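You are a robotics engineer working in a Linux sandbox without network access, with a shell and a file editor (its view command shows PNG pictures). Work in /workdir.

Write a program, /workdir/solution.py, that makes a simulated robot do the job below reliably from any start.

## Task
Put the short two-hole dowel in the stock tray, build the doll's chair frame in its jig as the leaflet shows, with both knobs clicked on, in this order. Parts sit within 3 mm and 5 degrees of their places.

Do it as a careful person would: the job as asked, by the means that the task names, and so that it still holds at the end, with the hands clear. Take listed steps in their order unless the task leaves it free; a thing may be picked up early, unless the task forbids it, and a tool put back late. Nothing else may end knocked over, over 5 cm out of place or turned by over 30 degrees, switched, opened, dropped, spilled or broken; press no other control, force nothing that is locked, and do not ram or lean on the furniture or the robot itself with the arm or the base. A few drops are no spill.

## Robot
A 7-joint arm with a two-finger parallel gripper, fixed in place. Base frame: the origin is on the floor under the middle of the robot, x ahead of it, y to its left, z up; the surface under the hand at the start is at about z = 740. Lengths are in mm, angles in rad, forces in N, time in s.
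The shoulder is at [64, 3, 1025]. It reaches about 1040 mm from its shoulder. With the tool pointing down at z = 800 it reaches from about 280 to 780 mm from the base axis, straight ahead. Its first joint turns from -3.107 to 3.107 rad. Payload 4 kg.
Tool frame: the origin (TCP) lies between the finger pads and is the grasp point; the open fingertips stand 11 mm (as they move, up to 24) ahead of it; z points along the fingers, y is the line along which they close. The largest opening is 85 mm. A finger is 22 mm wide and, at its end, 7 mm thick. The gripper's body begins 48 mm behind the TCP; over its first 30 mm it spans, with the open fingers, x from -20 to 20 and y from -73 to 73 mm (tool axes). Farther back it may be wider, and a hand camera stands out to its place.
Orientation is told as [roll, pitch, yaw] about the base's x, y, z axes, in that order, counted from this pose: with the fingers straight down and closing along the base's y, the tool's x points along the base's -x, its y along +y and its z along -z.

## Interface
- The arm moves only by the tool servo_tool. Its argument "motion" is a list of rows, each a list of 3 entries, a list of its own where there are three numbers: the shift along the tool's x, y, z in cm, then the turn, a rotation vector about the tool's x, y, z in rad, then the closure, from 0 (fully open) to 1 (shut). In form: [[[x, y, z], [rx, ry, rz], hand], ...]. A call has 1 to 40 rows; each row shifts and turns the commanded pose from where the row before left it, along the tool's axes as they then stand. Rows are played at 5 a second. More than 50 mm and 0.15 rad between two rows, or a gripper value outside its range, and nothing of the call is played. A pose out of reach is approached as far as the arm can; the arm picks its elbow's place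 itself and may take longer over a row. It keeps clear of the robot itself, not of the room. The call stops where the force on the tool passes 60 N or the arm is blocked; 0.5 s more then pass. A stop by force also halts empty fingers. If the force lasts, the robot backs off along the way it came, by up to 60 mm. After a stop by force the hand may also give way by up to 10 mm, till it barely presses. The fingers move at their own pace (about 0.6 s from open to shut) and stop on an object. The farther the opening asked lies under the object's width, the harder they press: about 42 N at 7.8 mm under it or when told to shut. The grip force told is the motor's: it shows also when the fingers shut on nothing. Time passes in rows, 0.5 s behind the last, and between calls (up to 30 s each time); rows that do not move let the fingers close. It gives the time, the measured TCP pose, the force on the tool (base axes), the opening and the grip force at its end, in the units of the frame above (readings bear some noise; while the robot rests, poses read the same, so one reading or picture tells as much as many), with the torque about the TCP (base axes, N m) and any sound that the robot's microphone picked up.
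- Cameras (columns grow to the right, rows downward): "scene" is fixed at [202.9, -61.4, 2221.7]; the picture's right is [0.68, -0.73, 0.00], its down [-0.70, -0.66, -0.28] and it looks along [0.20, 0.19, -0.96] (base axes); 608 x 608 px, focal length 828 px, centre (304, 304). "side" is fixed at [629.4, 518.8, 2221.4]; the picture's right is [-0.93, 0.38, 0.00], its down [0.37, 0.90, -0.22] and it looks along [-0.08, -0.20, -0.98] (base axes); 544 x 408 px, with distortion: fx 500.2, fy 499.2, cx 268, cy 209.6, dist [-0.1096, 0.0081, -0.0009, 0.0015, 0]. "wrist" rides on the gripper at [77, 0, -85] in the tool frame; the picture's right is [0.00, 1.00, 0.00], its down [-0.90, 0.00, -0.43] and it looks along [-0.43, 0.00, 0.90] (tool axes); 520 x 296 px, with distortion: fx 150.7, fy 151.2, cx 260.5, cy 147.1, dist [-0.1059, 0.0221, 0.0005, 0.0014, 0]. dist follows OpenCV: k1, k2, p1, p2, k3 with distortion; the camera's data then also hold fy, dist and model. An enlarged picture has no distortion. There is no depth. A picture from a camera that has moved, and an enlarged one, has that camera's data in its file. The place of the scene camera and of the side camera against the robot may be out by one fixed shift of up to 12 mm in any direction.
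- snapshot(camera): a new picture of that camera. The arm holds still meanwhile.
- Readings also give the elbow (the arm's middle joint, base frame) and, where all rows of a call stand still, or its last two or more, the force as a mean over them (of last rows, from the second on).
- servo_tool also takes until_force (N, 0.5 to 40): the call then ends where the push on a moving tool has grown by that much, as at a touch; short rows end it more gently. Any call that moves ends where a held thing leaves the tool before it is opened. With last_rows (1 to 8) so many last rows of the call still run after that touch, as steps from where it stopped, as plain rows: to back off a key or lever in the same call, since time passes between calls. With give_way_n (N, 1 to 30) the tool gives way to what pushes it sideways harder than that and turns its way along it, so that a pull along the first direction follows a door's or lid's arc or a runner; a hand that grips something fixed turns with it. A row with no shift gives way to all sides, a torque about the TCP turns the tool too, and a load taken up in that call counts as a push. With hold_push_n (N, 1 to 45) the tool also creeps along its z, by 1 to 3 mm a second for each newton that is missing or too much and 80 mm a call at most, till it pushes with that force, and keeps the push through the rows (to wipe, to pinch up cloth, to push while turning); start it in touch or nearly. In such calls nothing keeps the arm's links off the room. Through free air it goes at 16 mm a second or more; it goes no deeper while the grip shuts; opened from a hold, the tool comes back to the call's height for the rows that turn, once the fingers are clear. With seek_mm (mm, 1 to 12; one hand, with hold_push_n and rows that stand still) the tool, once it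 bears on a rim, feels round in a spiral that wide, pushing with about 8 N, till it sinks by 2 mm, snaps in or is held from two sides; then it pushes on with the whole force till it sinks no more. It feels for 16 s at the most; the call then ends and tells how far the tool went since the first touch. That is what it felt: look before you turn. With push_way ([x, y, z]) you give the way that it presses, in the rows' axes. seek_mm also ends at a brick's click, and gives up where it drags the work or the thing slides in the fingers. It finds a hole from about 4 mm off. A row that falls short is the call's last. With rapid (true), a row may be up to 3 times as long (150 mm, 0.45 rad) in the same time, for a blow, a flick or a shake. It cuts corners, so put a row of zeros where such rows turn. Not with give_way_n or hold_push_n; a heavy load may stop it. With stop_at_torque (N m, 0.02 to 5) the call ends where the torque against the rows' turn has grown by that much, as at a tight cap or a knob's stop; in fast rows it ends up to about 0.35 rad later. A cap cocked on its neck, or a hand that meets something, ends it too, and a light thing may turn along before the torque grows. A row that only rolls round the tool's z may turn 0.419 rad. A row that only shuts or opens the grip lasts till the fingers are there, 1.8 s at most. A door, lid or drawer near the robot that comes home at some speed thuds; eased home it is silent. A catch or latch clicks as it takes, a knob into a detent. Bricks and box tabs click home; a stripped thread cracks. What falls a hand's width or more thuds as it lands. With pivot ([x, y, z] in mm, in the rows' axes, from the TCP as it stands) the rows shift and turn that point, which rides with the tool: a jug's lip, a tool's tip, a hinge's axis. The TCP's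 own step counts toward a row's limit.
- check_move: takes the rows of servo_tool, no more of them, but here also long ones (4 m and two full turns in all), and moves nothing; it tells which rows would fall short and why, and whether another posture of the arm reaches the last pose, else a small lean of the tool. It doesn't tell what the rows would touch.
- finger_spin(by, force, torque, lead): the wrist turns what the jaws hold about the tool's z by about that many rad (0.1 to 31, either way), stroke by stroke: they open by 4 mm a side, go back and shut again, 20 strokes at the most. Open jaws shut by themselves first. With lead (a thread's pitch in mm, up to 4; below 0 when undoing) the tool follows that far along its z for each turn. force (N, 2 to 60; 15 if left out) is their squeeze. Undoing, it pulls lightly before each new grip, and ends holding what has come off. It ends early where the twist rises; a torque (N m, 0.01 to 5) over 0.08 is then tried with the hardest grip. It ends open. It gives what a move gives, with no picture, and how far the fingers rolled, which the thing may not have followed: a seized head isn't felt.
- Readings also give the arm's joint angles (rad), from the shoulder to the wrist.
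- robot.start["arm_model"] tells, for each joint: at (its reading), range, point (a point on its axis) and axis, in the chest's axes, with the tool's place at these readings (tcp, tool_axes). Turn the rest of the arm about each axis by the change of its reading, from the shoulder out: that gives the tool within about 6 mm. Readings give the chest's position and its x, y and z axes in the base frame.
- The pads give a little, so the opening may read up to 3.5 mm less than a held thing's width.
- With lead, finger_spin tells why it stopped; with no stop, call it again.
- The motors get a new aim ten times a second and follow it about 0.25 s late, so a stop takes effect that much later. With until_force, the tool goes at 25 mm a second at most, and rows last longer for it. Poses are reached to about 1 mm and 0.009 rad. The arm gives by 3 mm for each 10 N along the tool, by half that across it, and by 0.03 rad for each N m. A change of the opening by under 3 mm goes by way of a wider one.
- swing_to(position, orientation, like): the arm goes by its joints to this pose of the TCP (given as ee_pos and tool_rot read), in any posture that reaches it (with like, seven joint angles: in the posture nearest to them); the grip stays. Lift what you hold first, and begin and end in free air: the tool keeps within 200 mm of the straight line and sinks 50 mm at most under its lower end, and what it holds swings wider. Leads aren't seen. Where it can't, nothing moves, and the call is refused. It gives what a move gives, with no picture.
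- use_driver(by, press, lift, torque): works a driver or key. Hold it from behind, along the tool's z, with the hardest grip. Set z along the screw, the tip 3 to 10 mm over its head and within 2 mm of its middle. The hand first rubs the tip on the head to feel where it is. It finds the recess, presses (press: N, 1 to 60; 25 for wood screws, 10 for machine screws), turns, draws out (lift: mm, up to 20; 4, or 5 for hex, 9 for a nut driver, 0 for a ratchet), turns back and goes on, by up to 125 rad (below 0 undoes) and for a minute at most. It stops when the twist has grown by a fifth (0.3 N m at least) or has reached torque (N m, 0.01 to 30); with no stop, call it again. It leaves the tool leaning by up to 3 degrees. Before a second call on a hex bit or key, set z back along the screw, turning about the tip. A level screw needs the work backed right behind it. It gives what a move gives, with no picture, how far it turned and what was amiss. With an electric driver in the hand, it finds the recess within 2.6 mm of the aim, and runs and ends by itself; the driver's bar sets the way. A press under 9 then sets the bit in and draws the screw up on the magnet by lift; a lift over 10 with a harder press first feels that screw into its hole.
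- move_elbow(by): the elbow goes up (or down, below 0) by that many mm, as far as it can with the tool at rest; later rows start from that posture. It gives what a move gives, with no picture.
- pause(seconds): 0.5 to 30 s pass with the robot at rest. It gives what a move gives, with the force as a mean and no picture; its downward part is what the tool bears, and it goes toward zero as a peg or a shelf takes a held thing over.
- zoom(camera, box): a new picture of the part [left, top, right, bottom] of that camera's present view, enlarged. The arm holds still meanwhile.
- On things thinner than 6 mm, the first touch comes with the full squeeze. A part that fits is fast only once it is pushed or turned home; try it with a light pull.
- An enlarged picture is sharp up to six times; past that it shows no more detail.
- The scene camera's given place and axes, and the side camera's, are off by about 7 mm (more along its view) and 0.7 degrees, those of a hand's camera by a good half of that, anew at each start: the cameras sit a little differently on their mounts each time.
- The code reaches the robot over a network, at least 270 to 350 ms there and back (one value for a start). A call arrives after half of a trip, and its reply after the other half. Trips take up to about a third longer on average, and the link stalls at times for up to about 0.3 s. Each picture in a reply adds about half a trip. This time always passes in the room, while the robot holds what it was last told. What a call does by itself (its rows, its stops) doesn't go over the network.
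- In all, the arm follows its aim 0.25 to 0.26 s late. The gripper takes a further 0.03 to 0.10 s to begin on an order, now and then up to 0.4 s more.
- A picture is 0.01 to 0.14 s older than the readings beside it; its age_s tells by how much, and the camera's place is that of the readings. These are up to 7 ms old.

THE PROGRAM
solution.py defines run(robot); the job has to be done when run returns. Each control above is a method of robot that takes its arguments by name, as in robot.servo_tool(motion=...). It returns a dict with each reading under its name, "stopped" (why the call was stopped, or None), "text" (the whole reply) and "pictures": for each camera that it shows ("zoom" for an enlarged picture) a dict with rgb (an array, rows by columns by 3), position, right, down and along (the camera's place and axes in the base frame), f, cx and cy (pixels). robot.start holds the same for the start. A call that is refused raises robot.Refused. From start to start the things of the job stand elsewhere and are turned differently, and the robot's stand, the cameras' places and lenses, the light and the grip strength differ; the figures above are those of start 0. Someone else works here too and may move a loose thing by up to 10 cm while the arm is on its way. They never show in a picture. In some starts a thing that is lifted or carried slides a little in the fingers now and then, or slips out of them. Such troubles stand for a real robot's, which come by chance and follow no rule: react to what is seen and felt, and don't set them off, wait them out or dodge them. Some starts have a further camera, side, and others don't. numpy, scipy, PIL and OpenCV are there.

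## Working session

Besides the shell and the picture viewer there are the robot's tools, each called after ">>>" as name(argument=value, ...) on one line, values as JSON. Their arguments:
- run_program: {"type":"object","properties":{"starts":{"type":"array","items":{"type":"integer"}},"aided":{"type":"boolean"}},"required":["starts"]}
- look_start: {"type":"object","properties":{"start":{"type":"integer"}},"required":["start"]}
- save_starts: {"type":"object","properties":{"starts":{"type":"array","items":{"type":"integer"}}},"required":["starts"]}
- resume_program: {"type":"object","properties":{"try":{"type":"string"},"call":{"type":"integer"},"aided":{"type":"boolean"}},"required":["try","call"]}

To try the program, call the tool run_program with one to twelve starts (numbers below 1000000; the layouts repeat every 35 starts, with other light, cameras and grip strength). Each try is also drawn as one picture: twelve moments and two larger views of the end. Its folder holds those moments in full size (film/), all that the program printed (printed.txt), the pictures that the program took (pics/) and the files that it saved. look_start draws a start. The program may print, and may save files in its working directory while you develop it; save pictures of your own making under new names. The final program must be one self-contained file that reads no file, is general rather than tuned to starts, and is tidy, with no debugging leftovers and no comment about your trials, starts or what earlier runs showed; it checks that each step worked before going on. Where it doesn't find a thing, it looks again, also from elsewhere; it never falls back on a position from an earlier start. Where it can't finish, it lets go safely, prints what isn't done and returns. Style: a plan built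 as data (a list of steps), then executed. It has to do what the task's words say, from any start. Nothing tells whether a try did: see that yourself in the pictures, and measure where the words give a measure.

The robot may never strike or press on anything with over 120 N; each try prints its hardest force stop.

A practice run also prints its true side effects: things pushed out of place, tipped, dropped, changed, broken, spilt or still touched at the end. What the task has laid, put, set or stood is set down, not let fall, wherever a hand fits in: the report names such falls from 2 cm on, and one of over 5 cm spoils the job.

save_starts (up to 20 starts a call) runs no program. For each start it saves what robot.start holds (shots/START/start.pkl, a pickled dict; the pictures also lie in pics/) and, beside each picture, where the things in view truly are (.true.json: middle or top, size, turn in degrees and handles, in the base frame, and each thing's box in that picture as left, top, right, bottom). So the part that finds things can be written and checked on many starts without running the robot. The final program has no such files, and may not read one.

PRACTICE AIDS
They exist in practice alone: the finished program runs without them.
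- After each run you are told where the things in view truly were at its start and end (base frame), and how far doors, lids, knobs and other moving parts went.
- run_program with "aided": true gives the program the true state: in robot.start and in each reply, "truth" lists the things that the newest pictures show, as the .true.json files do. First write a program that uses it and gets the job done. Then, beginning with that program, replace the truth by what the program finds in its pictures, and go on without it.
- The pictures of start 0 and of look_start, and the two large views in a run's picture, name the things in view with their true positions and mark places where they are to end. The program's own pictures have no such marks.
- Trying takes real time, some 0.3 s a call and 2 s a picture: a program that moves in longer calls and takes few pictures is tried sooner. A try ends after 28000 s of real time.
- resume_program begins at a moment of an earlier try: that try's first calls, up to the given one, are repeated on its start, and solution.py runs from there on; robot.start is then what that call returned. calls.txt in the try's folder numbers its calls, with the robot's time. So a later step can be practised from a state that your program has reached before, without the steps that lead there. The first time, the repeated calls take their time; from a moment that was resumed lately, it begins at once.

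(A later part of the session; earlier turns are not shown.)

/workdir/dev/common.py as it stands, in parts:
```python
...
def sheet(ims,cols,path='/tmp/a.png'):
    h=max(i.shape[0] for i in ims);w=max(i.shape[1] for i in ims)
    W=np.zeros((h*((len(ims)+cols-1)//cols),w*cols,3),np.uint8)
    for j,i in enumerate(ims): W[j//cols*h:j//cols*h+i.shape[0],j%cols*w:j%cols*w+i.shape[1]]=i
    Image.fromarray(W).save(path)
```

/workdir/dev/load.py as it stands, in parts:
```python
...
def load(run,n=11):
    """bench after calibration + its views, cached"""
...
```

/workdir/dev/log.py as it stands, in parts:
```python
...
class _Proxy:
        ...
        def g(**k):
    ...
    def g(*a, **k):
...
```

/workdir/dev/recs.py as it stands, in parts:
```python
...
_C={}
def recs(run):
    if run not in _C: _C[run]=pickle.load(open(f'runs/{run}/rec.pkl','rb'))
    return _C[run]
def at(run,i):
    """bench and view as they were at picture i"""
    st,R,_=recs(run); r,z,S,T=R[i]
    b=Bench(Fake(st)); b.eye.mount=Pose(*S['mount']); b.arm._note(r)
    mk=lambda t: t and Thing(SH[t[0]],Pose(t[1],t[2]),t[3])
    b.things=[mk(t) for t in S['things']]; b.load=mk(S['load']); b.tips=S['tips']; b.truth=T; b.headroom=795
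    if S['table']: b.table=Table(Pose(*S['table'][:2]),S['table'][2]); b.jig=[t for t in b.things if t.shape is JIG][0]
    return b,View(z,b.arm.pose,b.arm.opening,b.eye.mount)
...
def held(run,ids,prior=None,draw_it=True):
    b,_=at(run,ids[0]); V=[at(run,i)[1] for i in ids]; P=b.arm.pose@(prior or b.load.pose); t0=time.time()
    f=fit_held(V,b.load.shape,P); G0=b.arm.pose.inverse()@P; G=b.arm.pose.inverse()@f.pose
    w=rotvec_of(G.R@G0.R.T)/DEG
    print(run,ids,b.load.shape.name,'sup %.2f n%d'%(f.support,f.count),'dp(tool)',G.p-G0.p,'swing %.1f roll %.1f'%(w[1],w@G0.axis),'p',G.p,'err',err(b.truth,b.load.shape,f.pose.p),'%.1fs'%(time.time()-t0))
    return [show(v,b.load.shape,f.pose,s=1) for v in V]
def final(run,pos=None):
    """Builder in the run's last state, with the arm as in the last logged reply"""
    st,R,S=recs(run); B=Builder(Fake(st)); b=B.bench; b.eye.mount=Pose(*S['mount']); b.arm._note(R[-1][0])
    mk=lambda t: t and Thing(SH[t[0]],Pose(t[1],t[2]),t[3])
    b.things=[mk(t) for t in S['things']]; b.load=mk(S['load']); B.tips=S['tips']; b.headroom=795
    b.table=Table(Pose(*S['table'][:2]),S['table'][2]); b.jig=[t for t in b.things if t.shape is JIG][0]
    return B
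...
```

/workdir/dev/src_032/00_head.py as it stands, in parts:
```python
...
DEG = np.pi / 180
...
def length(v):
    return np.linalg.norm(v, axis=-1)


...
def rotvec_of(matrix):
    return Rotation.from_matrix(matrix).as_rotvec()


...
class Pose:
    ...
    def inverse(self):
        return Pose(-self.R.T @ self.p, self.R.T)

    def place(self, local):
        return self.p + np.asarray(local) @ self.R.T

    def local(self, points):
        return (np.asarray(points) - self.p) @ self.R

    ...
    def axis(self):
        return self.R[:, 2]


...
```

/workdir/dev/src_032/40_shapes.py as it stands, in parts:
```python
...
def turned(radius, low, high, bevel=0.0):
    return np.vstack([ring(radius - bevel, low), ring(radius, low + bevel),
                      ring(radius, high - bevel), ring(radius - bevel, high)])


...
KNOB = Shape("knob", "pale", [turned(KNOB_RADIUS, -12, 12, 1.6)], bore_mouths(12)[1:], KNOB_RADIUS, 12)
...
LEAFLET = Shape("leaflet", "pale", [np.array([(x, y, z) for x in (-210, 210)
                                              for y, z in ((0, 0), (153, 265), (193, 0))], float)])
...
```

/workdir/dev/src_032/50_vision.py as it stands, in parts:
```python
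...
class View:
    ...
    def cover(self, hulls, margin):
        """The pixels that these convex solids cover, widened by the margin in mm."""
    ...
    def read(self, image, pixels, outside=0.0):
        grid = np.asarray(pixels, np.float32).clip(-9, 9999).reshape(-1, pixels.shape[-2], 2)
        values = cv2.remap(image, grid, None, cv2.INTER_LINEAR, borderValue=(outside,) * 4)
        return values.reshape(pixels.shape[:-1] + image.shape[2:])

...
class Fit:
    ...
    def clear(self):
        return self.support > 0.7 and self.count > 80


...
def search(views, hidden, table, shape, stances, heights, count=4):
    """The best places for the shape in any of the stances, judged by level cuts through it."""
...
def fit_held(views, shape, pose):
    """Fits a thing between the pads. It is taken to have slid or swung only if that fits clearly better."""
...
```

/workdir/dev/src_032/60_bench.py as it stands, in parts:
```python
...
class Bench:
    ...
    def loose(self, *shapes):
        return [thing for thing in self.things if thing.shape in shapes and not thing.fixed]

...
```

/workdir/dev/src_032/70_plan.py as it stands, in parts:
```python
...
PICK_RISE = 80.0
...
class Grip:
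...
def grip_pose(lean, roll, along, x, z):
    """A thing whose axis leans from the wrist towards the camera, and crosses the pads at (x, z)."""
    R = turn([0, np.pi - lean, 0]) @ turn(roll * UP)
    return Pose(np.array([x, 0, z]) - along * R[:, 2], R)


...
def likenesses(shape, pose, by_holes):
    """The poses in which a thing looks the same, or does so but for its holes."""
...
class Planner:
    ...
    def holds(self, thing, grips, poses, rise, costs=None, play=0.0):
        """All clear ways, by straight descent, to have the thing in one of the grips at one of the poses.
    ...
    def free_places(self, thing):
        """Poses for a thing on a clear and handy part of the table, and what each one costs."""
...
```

```bash
cd /workdir; grep -n "left the tool" runs/033_start242/log.txt | head -2 | cut -c1-200; n=$(grep -n "left the tool" runs/033_start242/log.txt | head -1 | cut -d: -f1); sed -n "$((n+5)),$((n+75))p" runs/033_start242/log.txt | grep -v "travel\|servo_tool\|swing_to" | cut -c1-200; python - <<'E'
exec(open('/workdir/dev/recs.py').read())
B=final('033_start242'); b=B.bench
for t in b.things: print(t.shape.name,t.pose.p,t.pose.axis,t.fixed,b.table.pose.local(t.pose.p))
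print(b.table.half,len(recs('033_start242')[1]))
E
```

```text
1073:1156.4 #431            . swing_to 0  [ 337.7  558.4 1000.3] F [ 0.  -0.4  0.5] w 12.7 0.1 the held thing left the tool; the commanded pose is now the measured one 
1074:1156.4 #431          ! travel a swing was stopped: the held thing left the tool; the commanded pose is now the measured one
1156.4 #431    > attempt  click the second knob on
1156.4 #431      > recover  click the second knob on
1157.8 #432        > let_go  30
1161.1 #434        > look_for_lost  click the second knob on [337.4 562.  987.2]
1161.1 #434          > search_for  knob [330.7 551.3 869.5]
1165.4 #437            . zoom rec 109
1172.2 #441            . zoom rec 110
1189.2 #445            . zoom rec 111
1189.2 #445            > take_stock  [, , ] 
1189.2 #445          < search_for  cpu 5
1189.2 #445        < look_for_lost  cpu 5
1189.2 #445      < recover  cpu 5
1189.2 #445      > fetch  click the second knob on
1189.2 #445        > picks  <knob [158.7 612.3 751.8]> fit [36] 40.0
1189.2 #445        < picks [] 
1189.2 #445        > pick_up  [] False
1189.2 #445          > take_hold  [] False
1189.2 #445        < pick_up False 
1189.2 #445        > relocate  <knob [158.7 612.3 751.8]>
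1189.2 #445          > picks  <knob [158.7 612.3 751.8]> move [216] 80.0 [216]
1189.2 #445          < picks [] 
1189.2 #445          > pick_up  []
1189.2 #445            > take_hold  [] False
1189.2 #445          < pick_up False 
1189.2 #445          > take_hold  []
1189.2 #445        < relocate False 
1189.2 #445        > find_again  [<knob [158.7 612.3 751.8]>]
1189.2 #445          > search_for  knob [158.7 612.3 751.8]
1198.8 #448            . zoom rec 112
1210.6 #451            . zoom rec 113
leaflet [533.36 595.94 739.82] [0. 0. 1.] False [-92.5 116.5   0. ]
jig [459.51 388.77 739.82] [0. 0. 1.] True [  1.45 -82.36   0.  ]
tray [202.24 366.72 739.82] [ 0. -0.  1.] False [-165.19 -279.61    0.  ]
rack [671.8  164.62 739.82] [0. 0. 1.] False [310.05 -91.24  -0.  ]
rail or dowel [202.24 366.72 757.32] [-0.59  0.81  0.  ] True [-165.19 -279.61   17.5 ]
rod [521.76 326.56 846.82] [0. 0. 1.] True [ 89.45 -82.48 107.  ]
rod [397.27 450.97 846.82] [0. 0. 1.] True [-86.55 -82.25 107.  ]
rail [459.51 388.77 784.32] [-0.71  0.71  0.  ] True [  1.45 -82.36  44.5 ]
orange bead [521.76 326.56 807.82] [0. 0. 1.] True [ 89.45 -82.48  68.  ]
orange bead [397.27 450.97 807.82] [0. 0. 1.] True [-86.55 -82.25  68.  ]
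sleeve [521.76 326.56 852.82] [0. 0. 1.] True [ 89.45 -82.48 113.  ]
sleeve [397.27 450.97 852.82] [0. 0. 1.] True [-86.55 -82.25 113.  ]
green bead [521.76 326.56 897.82] [0. 0. 1.] True [ 89.45 -82.48 158.  ]
green bead [397.27 450.97 897.82] [0. 0. 1.] True [-86.55 -82.25 158.  ]
rail [459.51 388.77 921.32] [-0.71  0.71  0.  ] True [  1.45 -82.36 181.5 ]
knob [521.76 326.56 947.82] [0. 0. 1.] True [ 89.45 -82.48 208.  ]
knob [159.08 611.81 751.82] [-0.  0. -1.] False [-368.78 -136.49   12.  ]
[532.5 347.5] 139
```

```bash
cd /workdir; n=$(grep -n "was not in its place" runs/033_start252/log.txt | head -1 | cut -d: -f1); m=$(grep -n "> carry_out  thread the upper" runs/033_start252/log.txt | head -1 | cut -d: -f1); sed -n "$m,$((n+3))p" runs/033_start252/log.txt | grep -v "> travel\|< travel  $" | cut -c1-190 | head -120
```

```text
 804.1 #324  > carry_out  thread the upper rail on by its inner holes
 804.1 #324    > attempt  thread the upper rail on by its inner holes
 804.1 #324      > fetch  thread the upper rail on by its inner holes
 804.1 #324        > search_for  rail or dowel
 804.1 #324        > picks  <rail [796.  285.6 752.2]> fit [4] 67.0
 804.1 #324        < picks [94] 
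 804.1 #324        > pick_up  [94] True
 804.1 #324          > take_hold  [94] True
 808.8 #325            . servo_tool 2  [ 452.7  384.1 1051.1] F [-0.1 -0.2  0.1] w 31.6 0.0  
 813.6 #326              . swing_to 0  [805.6 287.2 945.2] F [ 0.1 -0.5 -0.3] w 31.6 0.1  
 814.9 #327              . swing_to 0  [791.1 281.9 851.2] F [0.4 0.  0.1] w 31.6 0.1  
 814.9 #327            < travel Hold(lean 90 roll -16 p[ 0.   0.  19.5] tilt 18 yroll -18 cost 3.4 q[ 0.3  1.2  0.   0.6 -0.1  1.1 -1.2]) 
 816.3 #328            . servo_tool 3  [791.1 282.1 850.6] F [-0.2  0.  -0.2] w 31.6 0.0  
 816.3 #328            > confirm  <rail [796.  285.6 752.2]>
 816.3 #328              > gone_from_view 
 816.3 #329                . zoom rec 84
 816.3 #329              < gone_from_view [] 
 816.3 #329              > measure  <rail [796.  285.6 752.2]> 0
 816.3 #330                . zoom rec 85
 816.3 #330              < measure Fit([796.6 285.8 752.2] ax[-60.6  79.5   0. ] sup 1.00 n233) 
 818.9 #331            . servo_tool 4  [792.5 282.8 814.3] F [ 0.1  0.4 -0.6] w 31.6 0.0  
 821.7 #332            . servo_tool 10 {'until_force': 5} [790.2 282.  777.1] F [-1.1 -0.5  0.6] w 31.6 0.1  
 823.5 #333            . servo_tool 5 {'until_force': 4} [791.9 282.6 771.1] F [0.1 0.  0.1] w 31.6 0.0  
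 823.5 #333            > measure  <rail [796.6 285.8 752.2]>
 823.5 #334              . zoom rec 86
 823.5 #334            < measure Fit([796.7 285.6 752.3] ax[-60.6  79.5   0. ] sup 0.98 n206) 
 825.4 #335            . servo_tool 2  [792.  282.6 771.2] F [ 0.  -0.1 -0.1] w 25.4 20.1  
 825.4 #335          < take_hold Hold(lean 90 roll -16 p[ 0.   0.  19.5] tilt 18 yroll -18 cost 3.4 q[ 0.3  1.2  0.   0.6 -0.1  1.1 -1.2]) 
 828.1 #336          . servo_tool 9  [791.4 281.  851.7] F [ 0.   0.2 -0.7] w 25.4 21.0  
 828.1 #336        < pick_up True 
 828.1 #336      > fit_in  thread the upper rail on by its inner holes
 828.1 #336        > carry_to  [4] 67.0
 831.4 #337            . swing_to 0  [ 488.   419.3 1079.5] F [-0.1  0.7 -0.3] w 25.4 20.5  
 832.7 #338            . swing_to 0  [ 490.7  420.4 1006.5] F [-0.4  0.3 -0.9] w 25.4 20.4  
 832.7 #338          < travel Hold(lean -90 roll -16 p[ 0.3  0.  19.7] tilt 16 yroll -16 cost 0.5 q[ 0.8  0.5  0.   1.3 -0.   1.  -1.6]) 
 834.1 #339          . servo_tool 3  [ 490.6  420.3 1007. ] F [-0.1 -0.  -0.6] w 25.4 20.6  
 834.1 #339        < carry_to Pose([494.7 424.3 921.2] ax[-70.7  70.7   0. ]) 
 834.1 #339        > enter  thread the upper rail on by its inner holes [0, 0]
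 835.7 #340          . servo_tool 4  [469.2 400.2 997.7] F [-0.4 -0.5 -0.5] w 25.4 20.0  
 835.7 #340          > measure_load 
 835.7 #341            . zoom rec 87
 835.7 #342            . zoom rec 88
 835.7 #343            . zoom rec 89
 835.7 #343            > fit_held [, , ] rail Pose([473.2 403.9 978.7] ax[-70.8  70.6   0. ])
 835.7 #343            < fit_held Fit([472.2 403.4 982.2] ax[-70.   71.4  -2. ] sup 0.87 n607) 
 841.3 #344          . servo_tool 5  [491.4 420.9 980.4] F [ 0.3  0.1 -1. ] w 25.4 20.2  
 843.9 #345          . servo_tool 9 {'until_force': 7} [491.9 420.7 970.9] F [-0.5  0.4  5.1] w 25.7 20.2  
 845.7 #346          . servo_tool 5  [491.8 420.7 970.8] F [-0.   0.4  4.4] w 25.7 20.2  
 847.7 #347          . servo_tool 6  [491.1 419.9 985.6] F [ 0.3 -0.7 -1.6] w 25.7 20.3  
 847.7 #347        < enter False 
 847.7 #347        > enter  thread the upper rail on by its inner holes [0, 0]
 849.3 #348          . servo_tool 4  [471.1 398.7 993.6] F [ 0.1 -0.6 -0.9] w 25.7 20.0  
 849.3 #348          > measure_load 
 849.3 #349            . zoom rec 90
 849.3 #350            . zoom rec 91
 849.3 #351            . zoom rec 92
 849.3 #351            > fit_held [, , ] rail Pose([474.6 402.9 978.5] ax[-70.6  70.9   0.5])
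 849.3 #351            < fit_held Fit([475.3 403.4 977.1] ax[-69.7  71.5  -5.4] sup 0.97 n607) 
 854.4 #352          . servo_tool 4  [492.7 419.1 984.2] F [ 1.2 -0.9  2.9] w 25.7 20.4  
 856.7 #353          . servo_tool 9 {'until_force': 7} [493.7 419.2 982.3] F [ 1.7 -1.   1.4] w 25.3 19.2 stopped in row 8: the force on the tool changed by as much as was asked; the command
 858.1 #354          . servo_tool 3  [490.5 420.6 987. ] F [ 0.9 -0.9  0.4] w 25.3 20.5  
 858.1 #354        < enter False 
 858.1 #354        > enter  thread the upper rail on by its inner holes [0, 1]
 859.7 #355          . servo_tool 4  [470.5 398.3 995.2] F [-0.1 -0.8 -0.6] w 25.3 20.5  
 859.7 #355          > measure_load 
 859.7 #356            . zoom rec 93
 859.7 #357            . zoom rec 94
 859.7 #358            . zoom rec 95
 859.7 #358            > fit_held [, , ] rail Pose([473.6 403.3 978.5] ax[-70.7  70.7   0.3])
 859.7 #358            < fit_held Fit([473.6 403.3 978.5] ax[-70.6  70.8   1.2] sup 0.90 n630) 
 864.8 #359          . servo_tool 5  [493.3 417.8 981.6] F [ 0.3 -0.3  0.9] w 25.3 20.1  
 867.2 #360          . servo_tool 8 {'until_force': 7} [493.3 418.6 970.9] F [ 0.4 -0.4  2.9] w 25.5 20.5  
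 869.0 #361          . servo_tool 5  [493.2 418.3 970.2] F [ 0.7 -0.5  3.1] w 25.5 19.9  
 871.0 #362          . servo_tool 6  [492.6 418.1 986.7] F [ 0.6 -0.2 -0.3] w 25.5 19.5  
 871.0 #362        < enter False 
 871.0 #362        > enter  thread the upper rail on by its inner holes [0, -1]
 872.6 #363          . servo_tool 4  [469.4 396.9 994.8] F [-0.6 -0.2 -0.9] w 25.5 20.2  
 872.6 #363          > measure_load 
 872.6 #364            . zoom rec 96
 872.6 #365            . zoom rec 97
 872.6 #366            . zoom rec 98
 872.6 #366            > fit_held [, , ] rail Pose([472.8 401.9 978.2] ax[-70.5  70.9  -0.2])
 872.6 #366            < fit_held Fit([472.8 401.8 978.3] ax[-71.5  69.7   5.5] sup 0.81 n627) 
 878.3 #367          . servo_tool 5  [487.2 422.4 982. ] F [-0.3  0.3 -0.8] w 25.5 20.3  
 881.0 #368          . servo_tool 9 {'until_force': 7} [487.5 422.3 968.8] F [-0.1  0.  -0.6] w 25.5 19.8  
 882.8 #369          . servo_tool 5  [487.6 422.3 968.8] F [-0.6 -0.4 -0.4] w 25.5 20.1  
 882.8 #369        < enter True 
 882.8 #369        > sink  thread the upper rail on by its inner holes
 885.1 #370          . servo_tool 7 {'until_force': 5} [487.3 422.5 943.1] F [-0.3 -0.9 -1.5] w 25.5 20.4  
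 888.8 #371          . servo_tool 14 {'until_force': 5} [487.9 422.5 926.7] F [-1.6 -1.1  1.4] w 25.0 20.4  
 888.8 #371        > let_go  67.0
 890.2 #372          . servo_tool 2  [487.8 422.3 926.6] F [-0.5  0.2 -0.2] w 32.0 0.1  
 892.6 #373          . servo_tool 8  [481.2 417.4 995. ] F [-0.1  0.1  0.3] w 32.0 0.1  
 892.6 #373      < fit_in  cpu 10
 892.6 #373      > inspect  thread the upper rail on by its inner holes
 898.5 #374          . swing_to 0  [ 433.3  364.8 1032.3] F [-0.1  0.3 -0.8] w 32.0 0.0  
 899.9 #375        . servo_tool 3  [ 433.4  364.9 1032.2] F [-0.2 -0.  -0.1] w 32.0 0.1  
 899.9 #375        > measure  <rail [494.7 424.3 921.2]> 0
 899.9 #376          . zoom rec 99
 899.9 #376        < measure Fit([493.7 423.2 921.2] ax[-70.6  70.8   0. ] sup 0.07 n261) 
 905.6 #377          . swing_to 0  [455.7 320.7 997.8] F [ 0.   0.8 -0.1] w 32.0 0.1  
 907.0 #378        . servo_tool 3  [455.6 320.8 997.8] F [ 0.2  0.1 -0.1] w 32.0 0.0  
 907.0 #378        > measure  <rail [494.7 424.3 921.2]> 0
 907.0 #379          . zoom rec 100
 907.0 #379        < measure Fit([494.2 423.8 921.2] ax[-71.3  70.1  -0. ] sup 0.01 n255) 
 907.0 #379      > look_for_lost  thread the upper rail on by its inner holes [494.7 424.3 921.2]
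 907.0 #379        > search_for  rail [645.6 355.1 836.7]
 913.2 #380            . swing_to 0  [ 606.4  334.1 1059.6] F [ 0.1 -0.4 -0.1] w 32.0 0.1  
 914.5 #381            . swing_to 0  [605.6 333.6 983.2] F [0.7 0.1 0.3] w 32.0 0.1  
 915.9 #382          . servo_tool 3  [605.6 333.6 983.5] F [-0.2  0.2  0.2] w 32.0 0.0  
 915.9 #383          . zoom rec 101
 923.3 #384            . swing_to 0  [686.  199.4 928.3] F [-0.2  0.5  0.1] w 32.0 0.1  
 924.7 #385          . servo_tool 3  [685.9 199.6 928.2] F [-0.1  0.   0.2] w 32.0 0.1  
 924.7 #386          . zoom rec 102
 938.0 #387            . swing_to 0  [ 501.7  428.1 1171.7] F [-0.7 -0.2 -1. ] w 32.0 0.0  
 940.0 #388            . swing_to 0  [507.1 437.2 928.2] F [-0.4  0.9  0.3] w 32.0 0.0  
 941.4 #389          . servo_tool 3  [507.  437.2 928.4] F [-0.1  0.1  0.1] w 32.0 0.1  
 941.4 #390          . zoom rec 103
 941.4 #390          > take_stock  [, , ] 
 941.4 #390        < search_for  cpu 6
```

```bash
cd /workdir; python dev/recs.py 033_start252 85 86 87 88 89 90 91 92 96 97 98 99 100 101 103
```

```text
(no output)
```

View /tmp/a.png

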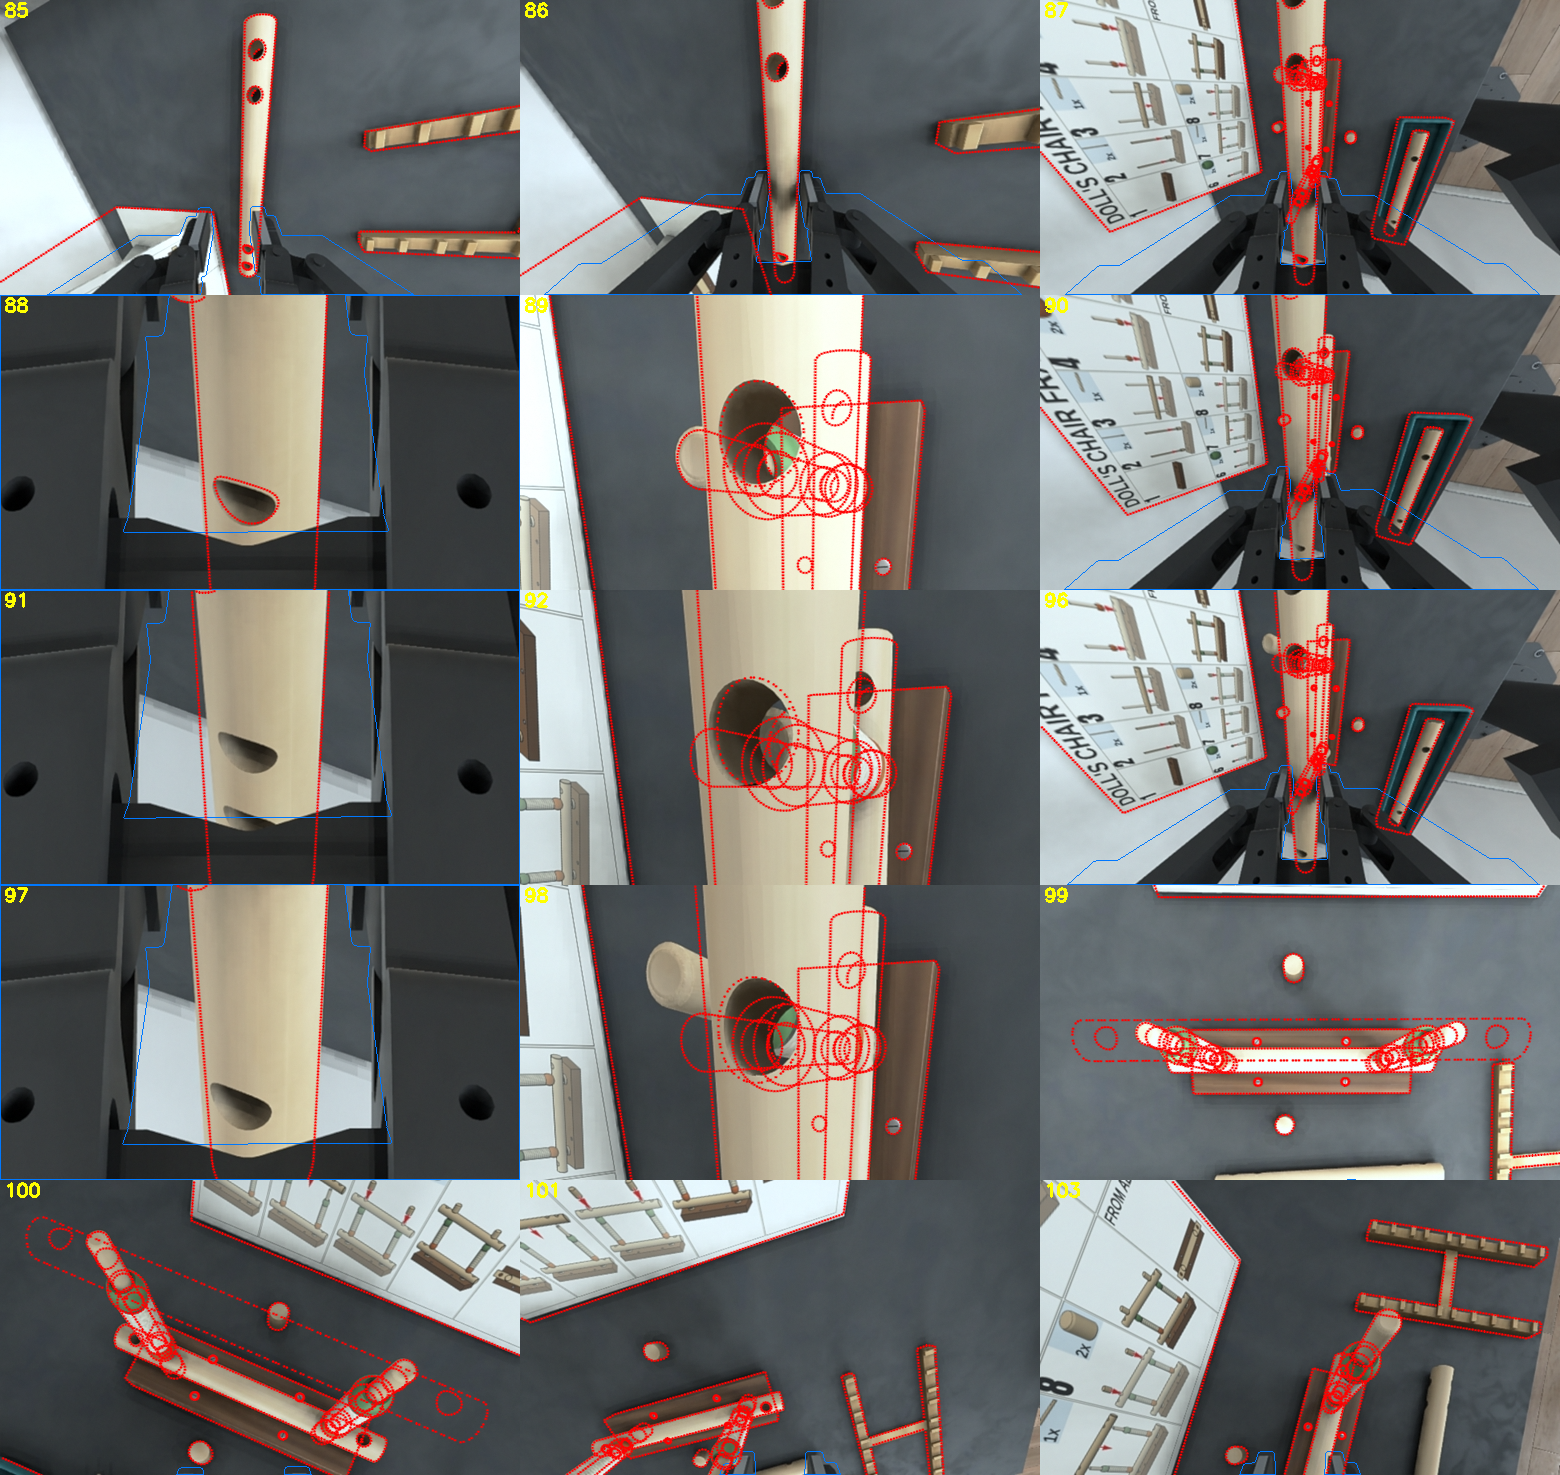

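```bash
cd /workdir; cat > /tmp/s.py <<'E'
import re,glob,collections
S=collections.defaultdict(list); EN=collections.defaultdict(collections.Counter)
for f in sorted(glob.glob('/workdir/runs/0[23]*/log.txt')):
    run=f.split('/')[-2]
    if run<'025': continue
    L=open(f).read().split('\n')
    for i,l in enumerate(L):
        m=re.search(r'> sink +(.*)',l)
        if m:
            j=i+1; rows=[]
            while j<len(L) and 'servo_tool' in L[j]: rows.append(L[j]); j+=1
            last=rows[-1] if rows else ''
            F=re.search(r'F \[(.*?)\]',last)
            name=re.sub('first |second ','',m[1])[:24]
            S[name].append((run,'stopped' in last,float(F[1].split()[2]) if F else None))
        m=re.search(r'> fit_in +(.*)',l)
        if m:
            n=0;j=i+1
            while j<len(L) and not re.search(r'> (sink|let_go|attempt)',L[j]):
                n+='> enter' in L[j]; j+=1
            EN[re.sub('first |second ','',m[1])[:24]][n]+=1
            if n>1: print(run,m[1][:26],n,end='; ')
print()
for k,v in S.items(): print(k,len(v),'unstopped',[(r,f) for r,s,f in v if not s][:12], sum(not s for _,s,_ in v))
for k,v in EN.items(): print(k,dict(v))
E
python /tmp/s.py
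cat > /tmp/h.py <<'E'
exec(open('/workdir/dev/recs.py').read())
ims=[]
for ids in ([87,88,89],[90,91,92],[96,97,98]): ims+=held('033_start252',ids)
sheet(ims,3)
E
python /tmp/h.py
```

```text
026_start11 stand the first rod in the 2; 026_start11 stand the second rod in th 2; 026_start12 thread the lower rail on b 2; 026_start13 thread the upper rail on b 2; 026_start15 stand the second rod in th 2; 026_start18 stand the second rod in th 3; 026_start19 stand the first rod in the 2; 026_start7 thread the lower rail on b 2; 027_start19 stand the first rod in the 2; 028_start25 stand the first rod in the 6; 028_start25 thread the upper rail on b 2; 028_start34 stand the second rod in th 2; 029_start213 thread the upper rail on b 2; 029_start214 stand the first rod in the 2; 029_start215 stand the second rod in th 2; 029_start217 stand the second rod in th 2; 031_start225 click the second knob on 8; 031_start227 thread the upper rail on b 2; 031_start254 thread the lower rail on b 6; 032_start225 stand the first rod in the 2; 032_start234 stand the second rod in th 2; 033_start242 stand the first rod in the 2; 033_start243 stand the first rod in the 2; 033_start247 stand the second rod in th 2; 033_start250 stand the first rod in the 2; 033_start251 stand the second rod in th 2; 033_start252 thread the upper rail on b 4; 
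put the two-hole dowel i 75 unstopped [('025_start0', None), ('025_start2', None), ('026_start10', None), ('026_start11', None), ('026_start12', None), ('026_start13', None), ('026_start14', None), ('026_start15', None), ('026_start17', None), ('026_start18', None), ('026_start19', None), ('026_start4', None)] 75
stand the rod in the jig 148 unstopped [] 0
thread the lower rail on 74 unstopped [] 0
thread the orange bead o 146 unstopped [] 0
thread the sleeve on 144 unstopped [] 0
thread the green bead on 143 unstopped [] 0
thread the upper rail on 72 unstopped [('033_start252', 1.4)] 1
put the two-hole dowel i {1: 75}
stand the rod in the jig {1: 135, 2: 16, 3: 1, 6: 1}
thread the lower rail on {1: 71, 2: 2, 0: 1, 6: 1}
thread the orange bead o {1: 146, 0: 2}
thread the sleeve on {1: 144, 0: 2}
thread the green bead on {1: 143, 0: 2}
thread the upper rail on {1: 67, 2: 4, 0: 2, 4: 1}
click the knob on {1: 140, 8: 1, 0: 1}
033_start252 [87, 88, 89] rail sup 0.87 n607 dp(tool) [-0.37  0.09 -3.67] swing 1.3 roll 4.0 p [-0.09  0.09 16.07] err None 2.5s
033_start252 [90, 91, 92] rail sup 0.97 n607 dp(tool) [ 0.23 -0.35  1.65] swing 3.4 roll -2.0 p [ 0.14 -0.26 17.73] err None 2.6s
033_start252 [96, 97, 98] rail sup 0.81 n627 dp(tool) [ 0.06  0.02 -0.11] swing -3.4 roll 1.6 p [ 0.22 -0.27 17.59] err None 2.3s
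```

View /tmp/a.png

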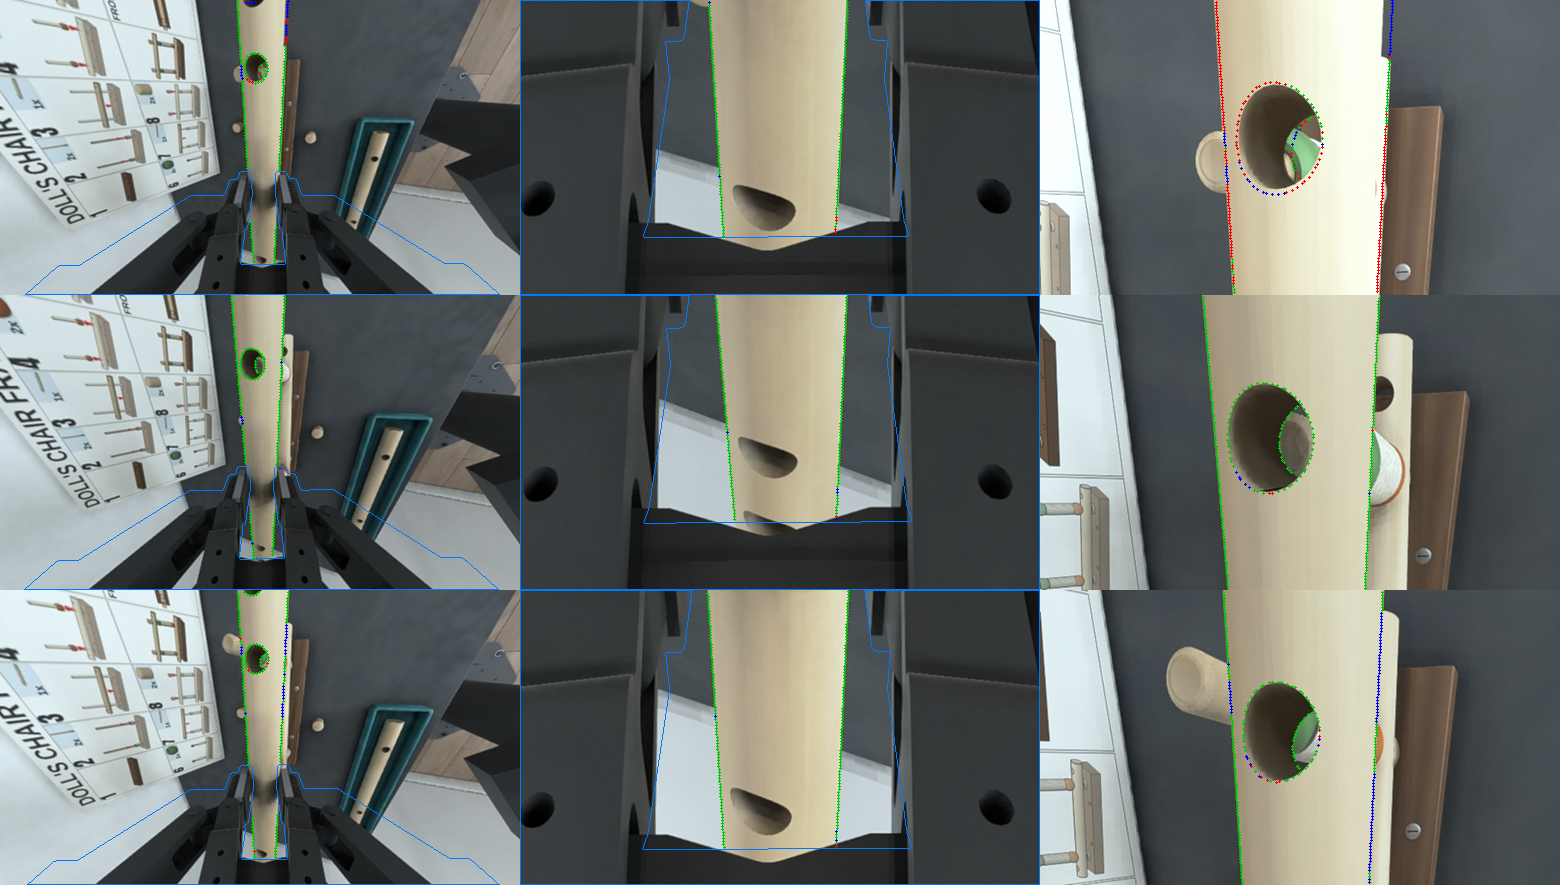

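```bash
cd /workdir; cat > dev/heldall.py <<'E'
"""refit all recorded held parts, with and without masking the pale frame behind them"""
exec(open('/workdir/dev/recs.py').read())
import re
def sets(run,name):
    L=open(f'runs/{run}/log.txt').read().split('\n')
    for i,l in enumerate(L):
        if '> measure_load' in l:
            ids=[];j=i+1
            while 'zoom rec' in L[j]: ids.append(int(L[j].split()[-1])); j+=1
            if ids and re.search(r'\] %s Pose'%name,L[j]):
                k=j
                while k<len(L)-1 and not re.search(r'[<!] enter',L[k]): k+=1
                yield ids,'True' in L[k]
def backdrop(b,v,pose):
    shape=b.load.shape
    pale=[t.pose.place(h) for t in b.things if t.shape.colour=='pale' and t.shape is not LEAFLET for h in t.shape.hulls]
    core=[pose.place(turned(shape.radius-3,-shape.half,shape.half))]
    return v.hidden | (v.cover(pale,2.0) > v.cover(core,0))
if sys.argv[0].endswith('heldall.py'):
  for run in sys.argv[2:]:
    for ids,ok in sets(run,sys.argv[1]):
        b,_=at(run,ids[0]); V=[at(run,i)[1] for i in ids]; P=b.arm.pose@b.load.pose; G0=b.load.pose; out=[]
        for masked in (0,1):
            if masked:
                for v in V: v.hidden=backdrop(b,v,P)
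            f=fit_held(V,b.load.shape,P); G=b.arm.pose.inverse()@f.pose; w=rotvec_of(G.R@G0.R.T)/DEG
            out.append((f,G,w))
        (f,G,w),(f2,G2,w2)=out
        holes=lambda f:f.pose.place([[0,0,88],[0,0,-88]])[:,:2]
        d=length(holes(f)-holes(f2)).max()
        fmt=lambda f,G,w:'%.2f n%d dp%s sw%.1f ro%.1f'%(f.support,f.count,(G.p-G0.p).round(1),w[1],w@G0.axis)
        print(run[4:],ids[0],'ok ' if ok else 'BLK','d %.1f'%d,fmt(f,G,w),'|',fmt(f2,G2,w2),flush=True)
    _C.clear()
E
(python dev/heldall.py rail $(ls runs | grep '^03[23]_') > /tmp/h1.txt &
python dev/heldall.py rail 026_start12 026_start13 026_start7 028_start25 $(ls runs | grep '^029_\|^031_') > /tmp/h2.txt; wait); cat /tmp/h1.txt /tmp/h2.txt | awk '$3=="BLK" || $5>0.5' | cut -c1-170; cat /tmp/h1.txt /tmp/h2.txt | wc -l
```

```text
start252 87 BLK d 2.2 0.87 n607 dp[-0.4  0.1 -3.7] sw1.3 ro4.0 | 0.99 n508 dp[ 0.1 -0.3 -0.6] sw-0.0 ro0.5
start252 90 BLK d 0.2 0.97 n607 dp[ 0.2 -0.3  1.7] sw3.4 ro-2.0 | 0.99 n421 dp[ 0.2 -0.3  1.5] sw3.5 ro-1.2
start252 93 BLK d 0.1 0.90 n630 dp[ 0. -0. -0.] sw-0.4 ro0.5 | 0.95 n429 dp[ 0.  -0.  -0.1] sw-0.4 ro0.7
start12 36 BLK d 0.0 0.96 n566 dp[ 0.3 -0.3 -0.6] sw0.2 ro-1.5 | 1.00 n448 dp[ 0.3 -0.3 -0.4] sw0.3 ro-1.5
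start13 87 BLK d 0.0 0.95 n526 dp[-0.1  0.2 -0.5] sw0.2 ro-1.6 | 1.00 n435 dp[-0.1  0.2 -0.4] sw0.1 ro-1.5
start7 36 BLK d 0.0 0.99 n535 dp[-0.1  0.5 -0.3] sw0.1 ro-0.7 | 1.00 n467 dp[-0.1  0.5 -0.3] sw0.1 ro-0.7
start25 97 BLK d 0.0 0.94 n563 dp[-0.1 -0.1 -0.3] sw0.2 ro-0.8 | 0.97 n524 dp[-0.1 -0.1 -0.3] sw0.2 ro-0.7
start213 87 BLK d 1.9 0.86 n585 dp[-0.8  0.4 -3. ] sw1.1 ro3.0 | 0.93 n418 dp[-0.3  0.  -0.4] sw0.2 ro0.2
start227 87 BLK d 0.0 0.91 n570 dp[-0.8 -0.   0.4] sw-0.4 ro-0.3 | 1.00 n427 dp[-0.8 -0.   0.4] sw-0.5 ro-0.3
start254 36 BLK d 0.0 0.97 n498 dp[ 0.2 -0.1 -0.4] sw0.2 ro-0.2 | 0.99 n414 dp[ 0.2 -0.1 -0.3] sw0.2 ro-0.2
start254 39 BLK d 0.0 0.98 n495 dp[ 0.1 -0.  -1.1] sw-3.2 ro0.4 | 1.00 n415 dp[ 0.1 -0.  -1. ] sw-3.2 ro0.4
start254 42 BLK d 0.2 0.97 n472 dp[-0.   0.  -1.3] sw2.8 ro1.6 | 1.00 n393 dp[-0.   0.  -0.9] sw3.0 ro1.3
start254 45 BLK d 0.0 0.96 n481 dp[-0.  -0.   0.2] sw-0.3 ro-0.2 | 0.99 n401 dp[-0.1 -0.1  0.2] sw-0.3 ro-0.2
start254 48 BLK d 0.0 0.96 n480 dp[0.  0.  0.1] sw-0.2 ro-0.1 | 0.99 n398 dp[0.  0.  0.1] sw-0.2 ro-0.1
113
```

```bash
cd /workdir; (python dev/heldall.py knob $(ls runs | grep '^03[23]_') > /tmp/h1.txt &
python dev/heldall.py sleeve $(ls runs | grep '^03[23]_') > /tmp/h2.txt; wait); for f in /tmp/h1.txt /tmp/h2.txt; do wc -l $f; python - $f <<'E'
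import re,sys,numpy as np
D=[]
for l in open(sys.argv[1]):
    a=re.findall(r'([\d.]+) n(\d+) dp\[(.*?)\] sw(\S+)',l)
    p=[np.array(x[2].split(),float) for x in a]; d=np.linalg.norm(p[0]-p[1]); D.append((float(a[0][0]),float(a[1][0]),int(a[0][1]),int(a[1][1]),d))
    if d>0.6: print(l.strip()[:150])
D=np.array(D); print(np.median(D,0),D.min(0))
E
done
```

```text
45 /tmp/h1.txt
[ 0.96  0.97 97.   95.    0.  ] [ 0.7  0.7 85.  56.   0. ]
48 /tmp/h2.txt
start254 65 ok  d 0.5 0.99 n194 dp[-0.4  0.1  2.5] sw1.4 ro4.1 | 0.99 n178 dp[ 1.  -0.   0.1] sw1.4 ro5.9
[9.35000000e-01 9.80000000e-01 1.90000000e+02 1.64500000e+02
 1.41421356e-01] [  0.84   0.88 168.   133.     0.  ]
```

```bash
cd /workdir; cat > /tmp/k.py <<'E'
exec(open('/workdir/dev/recs.py').read())
B=final('033_start242'); b=B.bench; P=B.planner
th=b.loose(KNOB)[0]
places,costs=P.free_places(th)
print(len(places), {tuple(p.axis.round(1)) for p in places})
def grips(leans):
    out=[]
    for lean,al,x,z in product(np.array(leans)*DEG,(0,3),(0,-4.5,4.5,-8,8),(9,14,17.5,19.5)):
        out.append(Grip(grip_pose(lean,0,al,x,z),0))
    return out
for lean in (-105,-120,-128,-135,-150,120,128,135,150,180):
    G=grips([lean]); a=P.holds(th,G,likenesses(KNOB,th.pose,False),PICK_RISE); c=P.holds(th,G,places,PICK_RISE,costs)
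    both={id(h.grip) for h in a}&{id(h.grip) for h in c}
    print(lean,len(a),len(c),len(both),[g.pose.p.round(1).tolist() for g in G if id(g) in both][:4])
E
python /tmp/k.py
```

```text
216 {(np.float64(-0.7), np.float64(0.7), np.float64(0.0)), (np.float64(0.0), np.float64(0.0), np.float64(1.0)), (np.float64(0.7), np.float64(0.7), np.float64(0.0))}
-105 0 166 0 []
-120 80 56 0 []
-128 108 48 0 []
-135 182 58 0 []
-150 342 0 0 []
120 0 96 0 []
128 0 80 0 []
135 112 58 0 []
150 342 64 0 []
180 1800 0 0 []
```

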